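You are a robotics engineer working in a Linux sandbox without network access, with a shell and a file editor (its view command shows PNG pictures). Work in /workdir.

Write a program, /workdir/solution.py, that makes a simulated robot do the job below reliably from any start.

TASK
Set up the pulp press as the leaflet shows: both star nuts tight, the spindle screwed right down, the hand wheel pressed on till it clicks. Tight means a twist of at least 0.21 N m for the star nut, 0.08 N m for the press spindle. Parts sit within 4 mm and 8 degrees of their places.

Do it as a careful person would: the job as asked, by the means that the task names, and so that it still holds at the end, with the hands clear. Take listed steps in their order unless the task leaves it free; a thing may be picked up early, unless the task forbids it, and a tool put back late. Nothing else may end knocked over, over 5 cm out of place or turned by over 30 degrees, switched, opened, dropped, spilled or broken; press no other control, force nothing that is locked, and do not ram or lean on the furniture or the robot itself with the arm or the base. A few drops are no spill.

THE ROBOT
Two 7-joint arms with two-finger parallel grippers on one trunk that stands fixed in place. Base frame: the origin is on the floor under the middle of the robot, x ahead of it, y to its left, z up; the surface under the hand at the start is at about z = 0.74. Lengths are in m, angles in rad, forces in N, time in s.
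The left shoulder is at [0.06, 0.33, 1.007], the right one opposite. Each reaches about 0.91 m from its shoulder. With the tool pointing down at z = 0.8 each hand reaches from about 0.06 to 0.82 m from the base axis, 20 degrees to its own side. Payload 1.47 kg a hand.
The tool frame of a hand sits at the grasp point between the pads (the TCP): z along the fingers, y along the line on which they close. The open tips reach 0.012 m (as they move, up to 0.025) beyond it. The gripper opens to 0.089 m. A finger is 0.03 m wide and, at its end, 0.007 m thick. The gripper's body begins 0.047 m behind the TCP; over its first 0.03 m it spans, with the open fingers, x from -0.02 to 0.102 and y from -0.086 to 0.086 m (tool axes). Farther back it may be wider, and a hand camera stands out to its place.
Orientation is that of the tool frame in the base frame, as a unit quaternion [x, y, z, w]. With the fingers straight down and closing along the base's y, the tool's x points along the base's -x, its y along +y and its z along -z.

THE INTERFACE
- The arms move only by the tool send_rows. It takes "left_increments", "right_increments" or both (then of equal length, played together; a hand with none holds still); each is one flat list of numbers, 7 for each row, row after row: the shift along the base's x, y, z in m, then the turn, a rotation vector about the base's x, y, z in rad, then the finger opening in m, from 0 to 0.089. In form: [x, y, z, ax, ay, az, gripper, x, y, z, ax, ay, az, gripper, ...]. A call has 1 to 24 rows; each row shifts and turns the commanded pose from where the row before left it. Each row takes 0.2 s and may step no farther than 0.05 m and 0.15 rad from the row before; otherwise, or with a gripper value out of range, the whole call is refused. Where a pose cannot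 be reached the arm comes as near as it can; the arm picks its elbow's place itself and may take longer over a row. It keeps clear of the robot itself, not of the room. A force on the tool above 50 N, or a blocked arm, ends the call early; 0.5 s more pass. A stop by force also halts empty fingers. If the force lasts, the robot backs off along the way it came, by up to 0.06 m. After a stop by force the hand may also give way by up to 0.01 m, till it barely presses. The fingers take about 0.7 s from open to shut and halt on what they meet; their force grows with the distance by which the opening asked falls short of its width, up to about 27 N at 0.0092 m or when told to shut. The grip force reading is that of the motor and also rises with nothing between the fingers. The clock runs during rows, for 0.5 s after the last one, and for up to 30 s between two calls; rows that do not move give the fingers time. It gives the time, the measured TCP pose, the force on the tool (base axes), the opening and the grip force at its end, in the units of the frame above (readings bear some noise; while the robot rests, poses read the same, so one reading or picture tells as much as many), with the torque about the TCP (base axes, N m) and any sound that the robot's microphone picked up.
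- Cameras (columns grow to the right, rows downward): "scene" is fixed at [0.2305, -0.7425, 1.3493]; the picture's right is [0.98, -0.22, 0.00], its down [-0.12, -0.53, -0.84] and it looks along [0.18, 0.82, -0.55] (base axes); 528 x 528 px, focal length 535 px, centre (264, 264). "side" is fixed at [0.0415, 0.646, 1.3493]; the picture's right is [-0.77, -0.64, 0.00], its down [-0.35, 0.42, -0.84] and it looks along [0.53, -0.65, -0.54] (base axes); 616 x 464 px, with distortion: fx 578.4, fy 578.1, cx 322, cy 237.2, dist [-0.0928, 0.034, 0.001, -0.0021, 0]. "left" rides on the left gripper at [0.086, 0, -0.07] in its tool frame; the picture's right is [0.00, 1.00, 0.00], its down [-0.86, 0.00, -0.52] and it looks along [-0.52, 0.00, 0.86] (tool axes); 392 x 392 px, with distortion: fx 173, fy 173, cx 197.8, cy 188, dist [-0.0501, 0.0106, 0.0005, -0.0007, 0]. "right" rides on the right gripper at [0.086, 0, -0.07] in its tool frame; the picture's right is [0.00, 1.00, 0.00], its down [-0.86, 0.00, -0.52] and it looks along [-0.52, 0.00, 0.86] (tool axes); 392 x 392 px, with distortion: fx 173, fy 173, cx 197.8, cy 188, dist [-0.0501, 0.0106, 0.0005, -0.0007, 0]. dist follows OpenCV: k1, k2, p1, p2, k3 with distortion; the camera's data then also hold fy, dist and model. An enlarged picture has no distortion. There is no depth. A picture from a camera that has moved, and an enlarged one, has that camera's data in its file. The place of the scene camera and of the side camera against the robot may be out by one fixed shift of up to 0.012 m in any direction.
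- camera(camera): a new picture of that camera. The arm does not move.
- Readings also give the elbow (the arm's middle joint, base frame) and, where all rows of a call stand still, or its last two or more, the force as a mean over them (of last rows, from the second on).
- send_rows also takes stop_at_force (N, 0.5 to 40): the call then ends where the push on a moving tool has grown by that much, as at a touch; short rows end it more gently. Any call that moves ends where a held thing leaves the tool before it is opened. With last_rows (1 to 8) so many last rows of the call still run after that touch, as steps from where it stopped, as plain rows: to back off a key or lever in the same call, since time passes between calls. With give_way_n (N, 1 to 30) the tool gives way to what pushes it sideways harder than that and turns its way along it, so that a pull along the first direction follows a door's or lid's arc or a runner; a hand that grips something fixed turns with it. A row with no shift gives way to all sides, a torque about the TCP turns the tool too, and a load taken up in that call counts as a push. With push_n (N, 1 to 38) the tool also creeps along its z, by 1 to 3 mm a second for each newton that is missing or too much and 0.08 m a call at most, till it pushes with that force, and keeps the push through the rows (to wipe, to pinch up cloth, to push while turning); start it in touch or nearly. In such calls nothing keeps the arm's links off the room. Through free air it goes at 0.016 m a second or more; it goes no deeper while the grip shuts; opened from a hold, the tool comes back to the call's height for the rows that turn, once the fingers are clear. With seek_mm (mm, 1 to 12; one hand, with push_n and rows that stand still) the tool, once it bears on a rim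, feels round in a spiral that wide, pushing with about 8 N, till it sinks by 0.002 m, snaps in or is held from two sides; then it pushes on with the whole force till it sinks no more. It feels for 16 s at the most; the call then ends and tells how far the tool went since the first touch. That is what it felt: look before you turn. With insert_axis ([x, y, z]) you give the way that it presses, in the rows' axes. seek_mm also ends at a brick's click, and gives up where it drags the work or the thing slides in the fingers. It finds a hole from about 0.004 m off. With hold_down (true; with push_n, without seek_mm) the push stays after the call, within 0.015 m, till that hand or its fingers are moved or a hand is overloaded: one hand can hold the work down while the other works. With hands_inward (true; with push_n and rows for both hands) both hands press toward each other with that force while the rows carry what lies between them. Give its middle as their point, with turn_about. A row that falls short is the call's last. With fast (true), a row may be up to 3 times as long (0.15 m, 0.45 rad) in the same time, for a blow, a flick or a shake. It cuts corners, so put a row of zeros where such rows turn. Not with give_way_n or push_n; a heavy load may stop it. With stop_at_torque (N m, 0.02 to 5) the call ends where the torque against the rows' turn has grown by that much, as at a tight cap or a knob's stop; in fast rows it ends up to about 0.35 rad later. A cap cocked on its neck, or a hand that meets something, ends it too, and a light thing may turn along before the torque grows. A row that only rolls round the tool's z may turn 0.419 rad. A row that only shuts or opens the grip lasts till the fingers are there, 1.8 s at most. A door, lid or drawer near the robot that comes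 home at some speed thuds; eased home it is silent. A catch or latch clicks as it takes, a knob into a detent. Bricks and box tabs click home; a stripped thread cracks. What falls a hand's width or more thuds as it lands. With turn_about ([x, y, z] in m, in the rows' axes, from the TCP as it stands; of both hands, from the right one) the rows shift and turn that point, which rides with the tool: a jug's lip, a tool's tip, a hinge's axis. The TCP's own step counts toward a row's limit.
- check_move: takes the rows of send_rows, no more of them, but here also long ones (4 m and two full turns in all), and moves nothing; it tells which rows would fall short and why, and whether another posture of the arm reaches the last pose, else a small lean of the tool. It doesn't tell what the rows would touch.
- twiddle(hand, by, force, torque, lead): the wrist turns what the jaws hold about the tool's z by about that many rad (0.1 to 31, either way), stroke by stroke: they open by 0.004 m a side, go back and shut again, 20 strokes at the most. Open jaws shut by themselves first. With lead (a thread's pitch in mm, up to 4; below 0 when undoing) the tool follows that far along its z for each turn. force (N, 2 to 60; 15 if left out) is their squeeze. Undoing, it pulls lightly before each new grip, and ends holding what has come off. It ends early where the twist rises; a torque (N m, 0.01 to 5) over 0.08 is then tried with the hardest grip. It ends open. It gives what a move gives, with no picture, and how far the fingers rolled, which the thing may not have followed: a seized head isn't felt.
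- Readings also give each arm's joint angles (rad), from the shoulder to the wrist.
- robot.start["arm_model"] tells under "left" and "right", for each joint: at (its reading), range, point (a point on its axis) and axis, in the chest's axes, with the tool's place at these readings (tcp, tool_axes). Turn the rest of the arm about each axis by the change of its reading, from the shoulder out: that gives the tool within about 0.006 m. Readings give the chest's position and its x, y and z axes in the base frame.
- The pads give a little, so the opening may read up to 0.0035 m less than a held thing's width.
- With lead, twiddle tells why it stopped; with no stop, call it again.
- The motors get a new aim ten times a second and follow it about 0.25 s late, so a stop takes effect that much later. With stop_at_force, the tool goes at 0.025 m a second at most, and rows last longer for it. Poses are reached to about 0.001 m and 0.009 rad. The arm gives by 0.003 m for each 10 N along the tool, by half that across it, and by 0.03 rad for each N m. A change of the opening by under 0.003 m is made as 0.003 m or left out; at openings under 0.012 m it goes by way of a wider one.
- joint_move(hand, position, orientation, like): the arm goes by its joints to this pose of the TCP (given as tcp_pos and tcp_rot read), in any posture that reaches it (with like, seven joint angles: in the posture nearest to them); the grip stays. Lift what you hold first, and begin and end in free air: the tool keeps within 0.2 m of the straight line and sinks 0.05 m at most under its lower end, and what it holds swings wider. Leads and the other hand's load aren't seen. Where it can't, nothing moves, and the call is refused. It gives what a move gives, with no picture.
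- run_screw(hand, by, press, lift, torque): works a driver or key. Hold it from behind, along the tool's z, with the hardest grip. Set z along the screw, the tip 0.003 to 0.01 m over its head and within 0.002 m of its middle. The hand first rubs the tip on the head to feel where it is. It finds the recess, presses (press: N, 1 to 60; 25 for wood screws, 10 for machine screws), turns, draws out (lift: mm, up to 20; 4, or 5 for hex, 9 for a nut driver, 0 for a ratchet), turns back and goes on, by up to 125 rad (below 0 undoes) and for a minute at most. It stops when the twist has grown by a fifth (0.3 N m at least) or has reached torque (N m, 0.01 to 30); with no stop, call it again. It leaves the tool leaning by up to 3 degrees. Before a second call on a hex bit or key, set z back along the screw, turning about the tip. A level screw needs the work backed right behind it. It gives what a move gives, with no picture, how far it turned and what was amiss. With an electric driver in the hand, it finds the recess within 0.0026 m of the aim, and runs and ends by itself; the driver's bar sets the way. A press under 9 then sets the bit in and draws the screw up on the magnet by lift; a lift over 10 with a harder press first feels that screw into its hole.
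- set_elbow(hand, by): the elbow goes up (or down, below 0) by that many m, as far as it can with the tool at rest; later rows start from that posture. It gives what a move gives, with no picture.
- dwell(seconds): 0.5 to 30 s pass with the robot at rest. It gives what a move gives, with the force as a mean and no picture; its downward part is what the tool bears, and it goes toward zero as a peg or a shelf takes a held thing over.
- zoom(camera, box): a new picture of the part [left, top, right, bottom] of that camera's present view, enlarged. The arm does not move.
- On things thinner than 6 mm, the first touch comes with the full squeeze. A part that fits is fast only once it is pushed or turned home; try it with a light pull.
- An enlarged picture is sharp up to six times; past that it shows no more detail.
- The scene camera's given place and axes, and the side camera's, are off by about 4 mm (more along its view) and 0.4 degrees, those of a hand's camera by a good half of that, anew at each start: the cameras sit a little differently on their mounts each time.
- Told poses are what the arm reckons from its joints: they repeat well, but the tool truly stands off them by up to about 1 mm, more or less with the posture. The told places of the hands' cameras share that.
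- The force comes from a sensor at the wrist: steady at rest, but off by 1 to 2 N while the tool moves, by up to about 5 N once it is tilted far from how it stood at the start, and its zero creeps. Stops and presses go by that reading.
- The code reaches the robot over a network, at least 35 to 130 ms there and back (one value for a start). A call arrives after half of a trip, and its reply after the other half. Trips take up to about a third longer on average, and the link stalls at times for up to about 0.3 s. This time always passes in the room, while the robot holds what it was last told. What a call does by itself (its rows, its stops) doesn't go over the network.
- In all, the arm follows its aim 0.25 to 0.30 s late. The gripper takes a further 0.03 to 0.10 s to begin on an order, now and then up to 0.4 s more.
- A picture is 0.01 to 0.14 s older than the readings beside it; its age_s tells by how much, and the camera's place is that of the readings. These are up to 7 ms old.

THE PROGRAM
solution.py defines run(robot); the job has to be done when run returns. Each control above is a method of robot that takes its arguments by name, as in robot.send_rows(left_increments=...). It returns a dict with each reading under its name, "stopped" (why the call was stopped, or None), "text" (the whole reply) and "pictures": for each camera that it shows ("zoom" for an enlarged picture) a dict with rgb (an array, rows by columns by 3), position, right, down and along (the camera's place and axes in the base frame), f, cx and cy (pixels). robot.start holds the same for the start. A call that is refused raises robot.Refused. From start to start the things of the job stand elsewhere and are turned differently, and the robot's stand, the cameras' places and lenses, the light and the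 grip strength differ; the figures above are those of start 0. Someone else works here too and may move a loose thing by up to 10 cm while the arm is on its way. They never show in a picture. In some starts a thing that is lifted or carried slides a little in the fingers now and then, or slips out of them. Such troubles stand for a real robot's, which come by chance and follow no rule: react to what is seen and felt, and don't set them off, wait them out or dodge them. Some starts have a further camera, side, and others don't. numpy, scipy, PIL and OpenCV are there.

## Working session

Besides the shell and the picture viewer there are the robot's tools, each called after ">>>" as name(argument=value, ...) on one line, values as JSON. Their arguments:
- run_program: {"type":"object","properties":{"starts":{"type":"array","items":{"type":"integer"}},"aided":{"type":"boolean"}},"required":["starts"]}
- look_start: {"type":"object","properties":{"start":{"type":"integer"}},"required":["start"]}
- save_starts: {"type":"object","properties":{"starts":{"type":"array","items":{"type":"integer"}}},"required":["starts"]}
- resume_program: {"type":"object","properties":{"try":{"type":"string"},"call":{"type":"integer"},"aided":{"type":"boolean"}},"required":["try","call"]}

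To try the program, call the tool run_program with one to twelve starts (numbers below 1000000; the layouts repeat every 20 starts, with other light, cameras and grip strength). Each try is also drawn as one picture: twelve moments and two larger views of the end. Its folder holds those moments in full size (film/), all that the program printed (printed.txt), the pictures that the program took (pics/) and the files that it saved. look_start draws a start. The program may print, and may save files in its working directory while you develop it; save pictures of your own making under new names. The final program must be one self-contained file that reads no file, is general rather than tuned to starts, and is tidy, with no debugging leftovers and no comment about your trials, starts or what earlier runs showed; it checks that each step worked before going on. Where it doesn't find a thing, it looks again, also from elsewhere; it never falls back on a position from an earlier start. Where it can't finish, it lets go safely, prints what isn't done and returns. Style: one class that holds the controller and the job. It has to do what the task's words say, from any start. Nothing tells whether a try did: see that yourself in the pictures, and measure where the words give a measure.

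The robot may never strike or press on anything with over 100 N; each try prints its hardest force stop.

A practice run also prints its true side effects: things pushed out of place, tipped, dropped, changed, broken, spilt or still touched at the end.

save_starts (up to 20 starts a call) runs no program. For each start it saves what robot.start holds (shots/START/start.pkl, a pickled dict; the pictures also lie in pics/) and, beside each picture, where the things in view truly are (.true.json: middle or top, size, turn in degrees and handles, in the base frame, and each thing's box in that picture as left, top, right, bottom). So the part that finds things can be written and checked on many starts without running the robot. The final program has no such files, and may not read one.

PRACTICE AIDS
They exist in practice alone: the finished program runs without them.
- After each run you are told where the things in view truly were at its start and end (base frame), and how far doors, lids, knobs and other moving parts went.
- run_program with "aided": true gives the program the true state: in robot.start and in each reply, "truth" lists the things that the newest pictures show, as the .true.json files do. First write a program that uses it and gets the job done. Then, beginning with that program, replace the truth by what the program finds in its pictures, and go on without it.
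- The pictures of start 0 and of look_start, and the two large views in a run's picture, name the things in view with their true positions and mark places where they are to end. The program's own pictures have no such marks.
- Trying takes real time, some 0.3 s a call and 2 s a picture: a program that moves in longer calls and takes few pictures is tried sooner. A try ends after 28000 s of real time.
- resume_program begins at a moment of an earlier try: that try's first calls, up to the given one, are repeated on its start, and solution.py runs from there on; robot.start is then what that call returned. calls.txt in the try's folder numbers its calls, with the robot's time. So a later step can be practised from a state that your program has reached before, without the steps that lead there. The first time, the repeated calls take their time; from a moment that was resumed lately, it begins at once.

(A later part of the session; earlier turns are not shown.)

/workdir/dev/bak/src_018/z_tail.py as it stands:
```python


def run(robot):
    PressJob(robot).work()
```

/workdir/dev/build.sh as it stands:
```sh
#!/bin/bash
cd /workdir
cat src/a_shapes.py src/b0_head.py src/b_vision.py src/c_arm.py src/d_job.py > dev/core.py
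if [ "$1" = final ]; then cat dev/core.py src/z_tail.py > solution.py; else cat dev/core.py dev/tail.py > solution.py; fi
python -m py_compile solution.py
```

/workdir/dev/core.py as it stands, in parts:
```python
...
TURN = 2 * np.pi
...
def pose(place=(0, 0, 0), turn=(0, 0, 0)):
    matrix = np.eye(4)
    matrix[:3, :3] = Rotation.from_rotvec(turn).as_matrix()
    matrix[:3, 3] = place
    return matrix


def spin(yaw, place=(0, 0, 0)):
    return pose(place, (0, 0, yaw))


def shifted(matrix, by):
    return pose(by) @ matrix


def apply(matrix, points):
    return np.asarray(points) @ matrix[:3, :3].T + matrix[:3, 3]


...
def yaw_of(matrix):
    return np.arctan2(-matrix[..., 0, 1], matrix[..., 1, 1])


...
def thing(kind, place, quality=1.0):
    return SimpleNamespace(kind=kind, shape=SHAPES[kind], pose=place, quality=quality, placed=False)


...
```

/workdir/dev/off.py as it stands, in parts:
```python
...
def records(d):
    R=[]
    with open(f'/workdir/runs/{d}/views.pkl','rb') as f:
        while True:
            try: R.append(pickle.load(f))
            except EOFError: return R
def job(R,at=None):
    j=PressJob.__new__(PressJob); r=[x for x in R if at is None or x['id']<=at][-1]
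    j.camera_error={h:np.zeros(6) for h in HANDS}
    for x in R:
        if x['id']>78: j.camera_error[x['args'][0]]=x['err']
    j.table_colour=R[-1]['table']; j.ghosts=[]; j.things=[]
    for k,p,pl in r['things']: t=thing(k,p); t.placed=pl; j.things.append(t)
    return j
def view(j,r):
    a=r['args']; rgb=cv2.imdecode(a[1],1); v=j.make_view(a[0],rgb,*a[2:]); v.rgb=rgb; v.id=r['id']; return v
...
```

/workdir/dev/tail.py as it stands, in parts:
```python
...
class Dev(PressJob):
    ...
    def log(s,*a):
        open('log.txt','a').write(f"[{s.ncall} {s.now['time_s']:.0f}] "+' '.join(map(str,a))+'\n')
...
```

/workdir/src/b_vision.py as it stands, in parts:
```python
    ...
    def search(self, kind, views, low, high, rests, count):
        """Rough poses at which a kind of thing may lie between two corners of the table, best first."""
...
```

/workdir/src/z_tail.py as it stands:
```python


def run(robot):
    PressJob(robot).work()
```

View /workdir/dev/a.png

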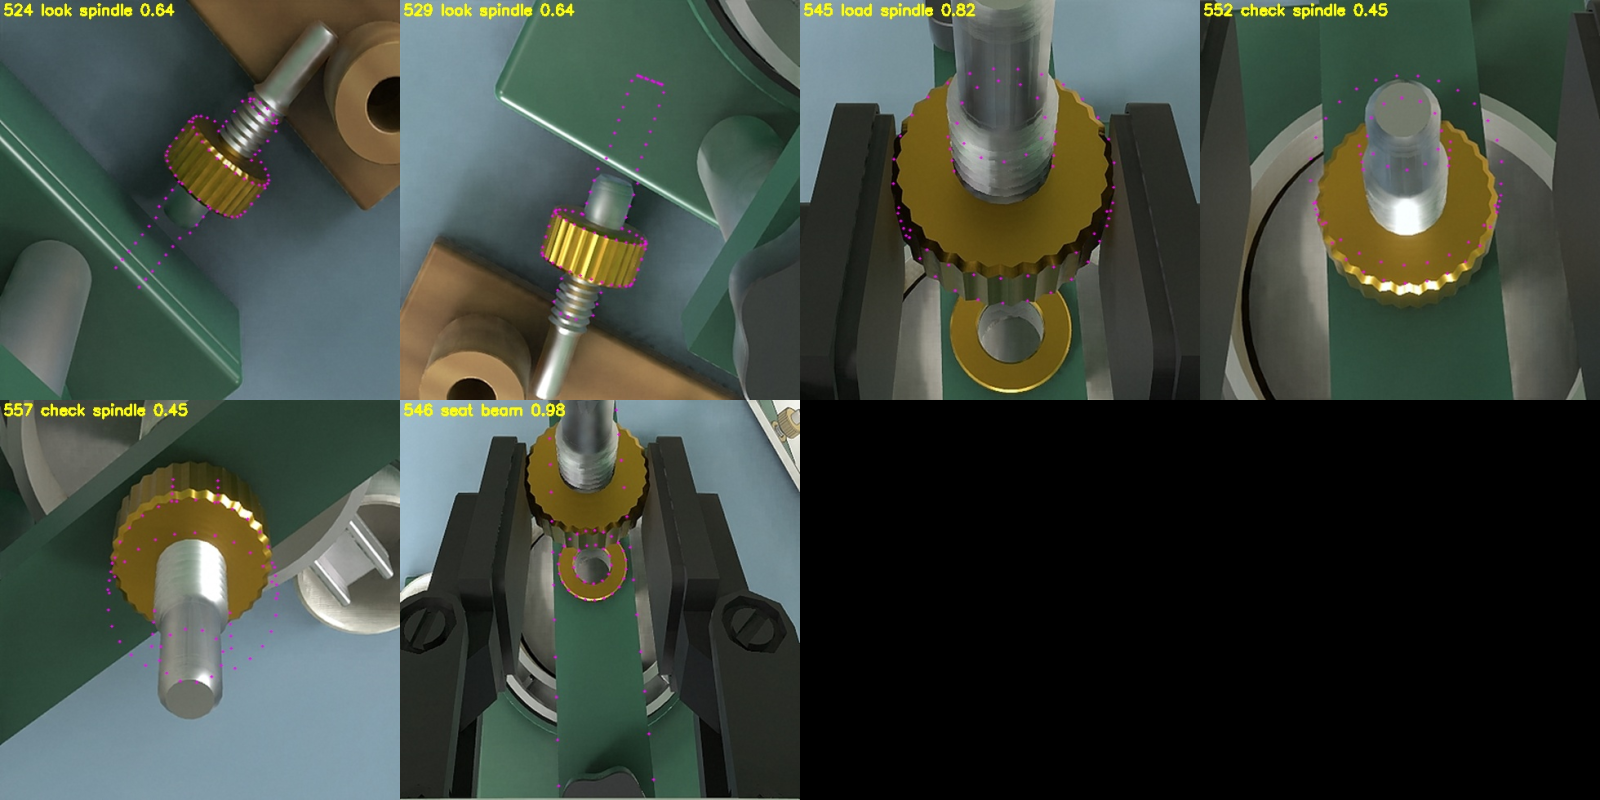

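```bash
cd /workdir; cat dev/st.py; python dev/st.py 018 020; grep -h "load nut" runs/018_start*/log.txt runs/020_start*/log.txt | cut -c10-130
```

```text
import sys,glob,re,numpy as np,collections
np.set_printoptions(precision=1,suppress=True,linewidth=200)
D=collections.defaultdict(list); L=collections.Counter()
for f in [f for a in sys.argv[1:] for f in glob.glob(f'/workdir/runs/{a}_start*/log.txt')]:
    for l in open(f):
        m=re.search(r'STEP (\w+)',l)
        if m: st=m[1]
        m=re.search(r'\] (load|seat|check) (\w+) q (\S+) \[.*?\] d \[(.*?)\] rot \[(.*?)\](?: off \[(.*?)\] tilt (\d+))?',l)
        if m: D[st,m[1]].append([float(m[3]),np.hypot(*map(float,m[4].split()[:2])),float(m[4].split()[2])]+([np.hypot(*map(float,m[6].split()[:2])),float(m[7])] if m[6] else [0,0]))
        m=re.search(r'lower (\w+)',l)
        if m: L[st,m[1]]+=1
for k,v in sorted(D.items()):
    v=np.array(v); print('%-8s%-6s n%3d q %.2f/%.2f dxy %.1f/%.1f dz %.1f..%.1f off %.1f/%.1f tilt %d'%(*k,len(v),np.median(v[:,0]),v[:,0].min(),np.median(v[:,1]),v[:,1].max(),v[:,2].min(),v[:,2].max(),np.median(v[:,3]),v[:,3].max(),v[:,4].max()))
print({k[0]:n for k,n in L.items() if k[1]=='False'})
basket  check  n 13 q 0.96/0.46 dxy 0.5/1.7 dz -0.2..0.6 off 0.6/3.6 tilt 0
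basket  load   n 15 q 0.96/0.87 dxy 0.5/1.4 dz -5.9..1.5 off 0.9/1.3 tilt 4
basket  seat   n 15 q 0.87/0.71 dxy 0.4/1.7 dz 0.0..0.0 off 0.9/2.2 tilt 4
beam    check  n 17 q 0.90/0.39 dxy 0.8/2.0 dz -0.3..10.5 off 0.6/1.3 tilt 5
beam    load   n 21 q 0.90/0.79 dxy 0.6/1.7 dz -1.6..1.2 off 0.7/1.3 tilt 5
beam    seat   n 21 q 0.79/0.38 dxy 0.6/1.9 dz 0.0..0.0 off 0.8/1.6 tilt 0
column  check  n 26 q 0.94/0.79 dxy 0.4/1.0 dz -0.1..2.8 off 1.2/2.1 tilt 0
column  load   n 26 q 0.86/0.68 dxy 0.4/0.9 dz -1.4..0.7 off 1.0/2.0 tilt 1
column  seat   n 26 q 0.95/0.53 dxy 0.3/1.8 dz 0.0..0.0 off 1.1/2.1 tilt 0
cup     check  n 13 q 0.85/0.80 dxy 0.8/3.0 dz -0.2..0.7 off 0.8/1.2 tilt 0
cup     load   n 13 q 0.81/0.38 dxy 0.6/1.0 dz -6.3..0.8 off 0.6/2.6 tilt 4
cup     seat   n 13 q 0.88/0.65 dxy 1.4/1.9 dz 0.0..0.0 off 0.7/3.4 tilt 0
nut     check  n 24 q 0.98/0.90 dxy 0.3/2.7 dz -0.2..1.1 off 1.1/2.1 tilt 0
nut     load   n 28 q 0.98/0.62 dxy 0.8/1.8 dz -8.8..2.3 off 1.3/3.2 tilt 1
nut     seat   n 28 q 0.64/0.55 dxy 0.3/1.7 dz 0.0..0.0 off 1.3/1.8 tilt 0
pan     check  n 14 q 0.84/0.58 dxy 1.0/2.1 dz -0.1..3.7 off 0.9/3.3 tilt 4
pan     load   n 14 q 0.73/0.62 dxy 1.0/1.6 dz -10.5..0.5 off 1.0/2.6 tilt 2
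pan     seat   n 14 q 0.81/0.55 dxy 1.2/2.4 dz 0.0..0.0 off 0.9/1.8 tilt 0
plate   check  n 13 q 0.83/0.77 dxy 0.7/1.3 dz -0.2..1.3 off 0.7/2.4 tilt 0
plate   load   n 14 q 0.84/0.78 dxy 0.4/0.9 dz -1.2..0.8 off 0.8/1.5 tilt 1
plate   seat   n 14 q 0.95/0.47 dxy 0.5/2.3 dz 0.0..0.0 off 0.8/3.8 tilt 0
spindle check  n 10 q 0.90/0.45 dxy 0.3/1.0 dz -3.2..2.0 off 1.3/1.6 tilt 180
spindle load   n 24 q 0.82/0.51 dxy 0.9/2.1 dz -6.7..0.5 off 1.2/3.5 tilt 178
spindle seat   n 24 q 0.33/0.23 dxy 0.8/2.4 dz 0.0..0.0 off 1.1/2.0 tilt 0
wheel   check  n  9 q 0.98/0.89 dxy 0.8/1.1 dz 0.6..1.5 off 1.2/2.1 tilt 0
wheel   load   n  9 q 0.97/0.58 dxy 0.8/1.2 dz -2.0..1.2 off 0.9/1.6 tilt 1
wheel   seat   n  9 q 0.89/0.47 dxy 0.4/1.0 dz 0.0..0.0 off 0.9/1.9 tilt 0
{'beam': 8, 'nut': 4, 'basket': 2, 'plate': 1, 'spindle': 1}
 load nut q 0.95 [ 0.5158 -0.0535  0.9381] d [ 0.4 -0.5 -1. ] rot [ 0.5  0.2 -0. ] off [ 0.8 -0.6 -0.9] tilt 0
 load nut q 0.99 [0.5146 0.0933 0.9385] d [ 0.6 -0.6 -0.6] rot [0.7 0.2 0. ] off [ 0.6 -0.7 -0.5] tilt 1
 load nut q 0.97 [ 0.4658 -0.0017  0.9396] d [-0.  -0.5  0.1] rot [ 0.5 -0.  -0. ] off [-0.2 -0.8  0.6] tilt 0
 load nut q 0.62 [0.4649 0.1451 0.931 ] d [ 0.1  0.  -8.8] rot [-0.9  0.1 -0. ] off [ -0.    0.3 -12. ] tilt 0
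 load nut q 0.97 [ 0.4725 -0.0057  0.9397] d [-0.7 -0.9  0.5] rot [ 0.8 -0.1  0. ] off [-0.6  0.2  0.7] tilt 0
 load nut q 0.97 [0.459  0.1428 0.9414] d [0.1 1.6 1.7] rot [-0.5  0.   0. ] off [ 0.1  1.9 -1.6] tilt 0
 load nut q 1.00 [0.4579 0.1408 0.9395] d [ 0.1  0.5 -0.3] rot [0.7 0.1 0. ] off [-0.   2.7 -1.5] tilt 1
 load nut q 0.95 [0.5899 0.0931 0.9384] d [-0.9  0.8 -0.3] rot [-0.2 -0.6  0. ] off [-1.1  1.1 -0.6] tilt 0
 load nut q 0.98 [0.4541 0.0407 0.9397] d [-0.8  0.3  0.3] rot [-0.  -0.4  0.1] off [-1.   0.6 -0.3] tilt 1
 load nut q 0.85 [ 0.4211 -0.0194  0.9389] d [-0.8  0.4  0.4] rot [-0.2 -0.6 -0. ] off [-0.9  1.6 -0.1] tilt 0
 load nut q 0.98 [ 0.5675 -0.0235  0.9389] d [-0.5  0.4 -0.7] rot [-0.2 -0.3 -0.1] off [-1.5  1.5 -1.1] tilt 0
 load nut q 0.94 [0.4153 0.0907 0.939 ] d [-0.7 -0.2 -0.1] rot [ 0.3 -0.3  0. ] off [-0.7  0.7 -0. ] tilt 0
 load nut q 0.97 [0.416  0.0915 0.9376] d [ 0.1  1.4 -2. ] rot [-0.4  0.1  0. ] off [-1.   0.6 -0.4] tilt 1
 load nut q 0.99 [ 0.3888 -0.0528  0.9388] d [-0.5 -0.5 -0.6] rot [ 0.5 -0.3 -0. ] off [-0.2  0.1 -0.2] tilt 0
 load nut q 0.98 [0.5043 0.084  0.9378] d [-0.7  0.3 -0.7] rot [-0.1 -1.   0. ] off [ 0.1  0.9 -0.2] tilt 1
 load nut q 0.93 [0.3593 0.0642 0.9389] d [-0.3  0.9  0.2] rot [-0.3 -0.1  0. ] off [-0.7  1.2 -0.1] tilt 1
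 load nut q 1.00 [ 0.4389 -0.0788  0.9376] d [ 0.5  0.9 -1.2] rot [0.1 0.2 0. ] off [-0.1 -0.8 -0.4] tilt 0
 load nut q 0.99 [0.4378 0.0673 0.9387] d [ 0.6  0.1 -0.3] rot [0.2 0.3 0.1] off [ 0.9 -1.7 -0.3] tilt 1
 load nut q 0.98 [ 0.6278 -0.0288  0.9393] d [-0.5 -0.7 -0.6] rot [ 0.6 -0.9  0.1] off [ 0.6 -0.9 -0.7] tilt 0
 load nut q 0.95 [0.7656 0.0212 0.9388] d [ 0.1 -0.8 -0. ] rot [0.3 0.1 0. ] off [ 1.6 -0.9 -0.2] tilt 0
 load nut q 1.00 [0.5769 0.0031 0.9419] d [-0.5 -1.7  2.3] rot [ 0.2 -0.2  0. ] off [-0.1 -1.9 -2.1] tilt 0
 load nut q 1.00 [0.5772 0.0045 0.9397] d [ 0.1 -0.   0.4] rot [-0.4  0.1  0. ] off [-0.8 -2.5 -1.3] tilt 0
 load nut q 0.99 [0.5813 0.1522 0.9402] d [0.4 1.1 1.7] rot [-0.2  0.1 -0. ] off [ 0.3  3.2 -1.8] tilt 0
 load nut q 1.00 [0.5812 0.1509 0.9393] d [-0.1 -0.1  0. ] rot [ 0. -0. -0.] off [ 0.1  2.9 -1.7] tilt 1
 load nut q 0.99 [ 0.5306 -0.056   0.9387] d [-0.5 -0.7 -0.1] rot [ 0.6 -0.2  0. ] off [-0.4 -2.1 -0.3] tilt 1
 load nut q 1.00 [0.5591 0.0883 0.9387] d [-0.3 -0.  -0.4] rot [-0.1 -0.1  0. ] off [ 0.1 -0.6 -0.3] tilt 0
 load nut q 0.96 [ 0.5733 -0.0543  0.9389] d [ 0.4 -0.5  0.1] rot [0.5 0.2 0. ] off [ 0.4 -1.4 -0.1] tilt 0
 load nut q 0.98 [0.5658 0.091  0.9395] d [-0.6  0.5 -0.4] rot [-1.2 -0.2 -0. ] off [-0.2  0.2 -0.5] tilt 0
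```

```bash
cd /workdir/dev; export OMP_NUM_THREADS=1; ./build.sh; cat > o6.py <<'E'
from off import *
import re,glob,collections
C={'pan':(0,-.015,.012),'spindle':(0,0,-.013),'cup':(0,0,.02),'basket':(0,0,.03),'plate':(0,0,.015),'column':(0,0,.043),'beam':(0,0,.0095),'nut':(0,0,.009),'wheel':(0,0,.008)}
V={'old':None,'v4':(.001,.0005,.004),'v4b':(.0006,.0004,.004),'v3':(.0015,.0005,.003)}
S=collections.defaultdict(list)
f=lambda s:np.array(list(map(float,s.split())))
for d in sorted(glob.glob('/workdir/runs/018_start*')+glob.glob('/workdir/runs/020_start*')):
    R=records(d.split('/')[-1]); L=open(d+'/log.txt').read().split('\n'); by={r['id']:r for r in R}
    for i,l in enumerate(L):
        m=re.search(r'\[(\d+) \d+\] load (\w+) q (\S+) \[(.*?)\] d \[(.*?)\] rot \[(.*?)\] off \[(.*?)\] tilt (\d+)',l)
        if not m or int(m[8])>90: continue
        m2=re.search(r'off \[(.*?)\]',L[i+1]); 
        if 'seat' not in L[i+1] or not m2: continue
        k=m[2]; r=by[int(m[1])]; j=job(R,r['id']); v=view(j,r); j.camera_error[v.hand]=r['err']
        fit=f(m[4]); g=fit-f(m[5])/1e3; truth=fit-f(m[7])/1e3; so=f(m2[1])
        yaw=yaw_of(j.things[0].pose); tool=v.tool
        ys=[yaw] if k!='nut' else np.arange(6)*TURN/36
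        if k=='nut': yaw=max(ys,key=lambda y:j.fit(thing(k,spin(y,fit)),[v],(.001,.001,.001,0,0,0.1)).quality); yaw=yaw_of(j.fit(thing(k,spin(yaw,fit)),[v],(.001,.001,.001,0,0,0.1)).pose)
        guess=thing(k,spin(yaw,g)); ax=spin(yaw_of(tool))
        for n,sl in V.items():
            if sl is None: p=fit; q=float(m[3]); e=f(m[7])
            else:
                best=None
                for sd in (0,-.003,.003,.006,.009,.012):
                    o=j.fit(thing(k,shifted(guess.pose,(0,0,-sd))),[v],(*sl,.01,.05,.01),ax,.002)
                    if best is None or o.quality>best.quality+.05: best=o
                q=best.quality; e=f(m[7])+(apply(best.pose,C[k])-apply(pose(fit,np.radians(f(m[6])))@spin(yaw),C[k]))*1e3
            S[k,n].append((q,np.hypot(*(e-so)[:2]),abs(e[2])))
for k in C:
    print(k.ljust(8),' | '.join('%s q%.2f xy %.1f/%.1f/%.1f z %.1f/%.1f'%(n,np.median(a[:,0]),np.median(a[:,1]),np.percentile(a[:,1],85),a[:,1].max(),np.median(a[:,2]),a[:,2].max()) for n in V for a in [np.array(S[k,n])]))
E
time python o6.py
```

```text
pan      old q0.73 xy 1.2/1.7/3.0 z 0.9/1.2 | v4 q0.73 xy 1.3/1.9/3.0 z 0.9/1.7 | v4b q0.70 xy 1.3/1.9/2.3 z 1.0/1.7 | v3 q0.74 xy 1.3/1.9/3.3 z 1.0/1.8
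spindle  old q0.82 xy 1.5/2.9/4.7 z 1.6/5.6 | v4 q0.83 xy 1.4/3.3/4.8 z 1.6/6.5 | v4b q0.77 xy 1.3/3.0/5.6 z 1.9/7.1 | v3 q0.87 xy 1.5/3.4/4.4 z 1.7/4.3
cup      old q0.81 xy 0.7/1.5/3.2 z 0.2/9.9 | v4 q0.78 xy 0.9/1.6/3.1 z 0.3/1.3 | v4b q0.79 xy 0.8/1.7/2.8 z 0.4/2.1 | v3 q0.79 xy 0.9/1.5/3.4 z 0.1/1.2
basket   old q0.96 xy 0.7/1.4/2.8 z 0.4/0.7 | v4 q0.97 xy 0.7/1.4/2.9 z 0.4/0.9 | v4b q0.96 xy 0.7/1.4/3.2 z 0.4/1.0 | v3 q0.97 xy 0.7/1.4/2.7 z 0.4/0.9
plate    old q0.84 xy 0.8/1.4/4.5 z 0.3/1.1 | v4 q0.82 xy 0.9/1.6/4.4 z 0.4/1.3 | v4b q0.83 xy 0.8/1.8/4.5 z 0.3/1.5 | v3 q0.87 xy 1.0/1.4/4.2 z 0.3/1.2
column   old q0.86 xy 0.8/1.2/1.3 z 0.6/1.8 | v4 q0.85 xy 0.7/1.2/1.6 z 0.4/1.4 | v4b q0.84 xy 0.7/1.3/1.7 z 0.5/1.4 | v3 q0.84 xy 0.7/1.2/1.4 z 0.4/1.4
beam     old q0.90 xy 0.7/1.3/2.5 z 0.3/1.3 | v4 q0.91 xy 0.7/1.4/2.5 z 0.3/1.3 | v4b q0.90 xy 0.7/1.3/2.5 z 0.3/1.3 | v3 q0.91 xy 0.7/1.4/2.5 z 0.3/1.2
nut      old q0.98 xy 0.8/1.6/2.2 z 0.5/12.0 | v4 q0.97 xy 0.8/1.5/2.2 z 0.5/1.6 | v4b q0.97 xy 0.8/1.4/2.3 z 0.4/1.7 | v3 q0.97 xy 0.9/1.4/2.0 z 0.5/1.6
wheel    old q0.97 xy 0.7/1.3/1.6 z 0.6/3.0 | v4 q0.98 xy 0.8/1.2/1.5 z 0.6/1.6 | v4b q0.96 xy 1.0/1.3/2.0 z 0.7/1.8 | v3 q0.98 xy 0.7/1.1/1.2 z 0.8/1.5
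real	0m48.901s
user	0m47.826s
sys	0m0.324s
```

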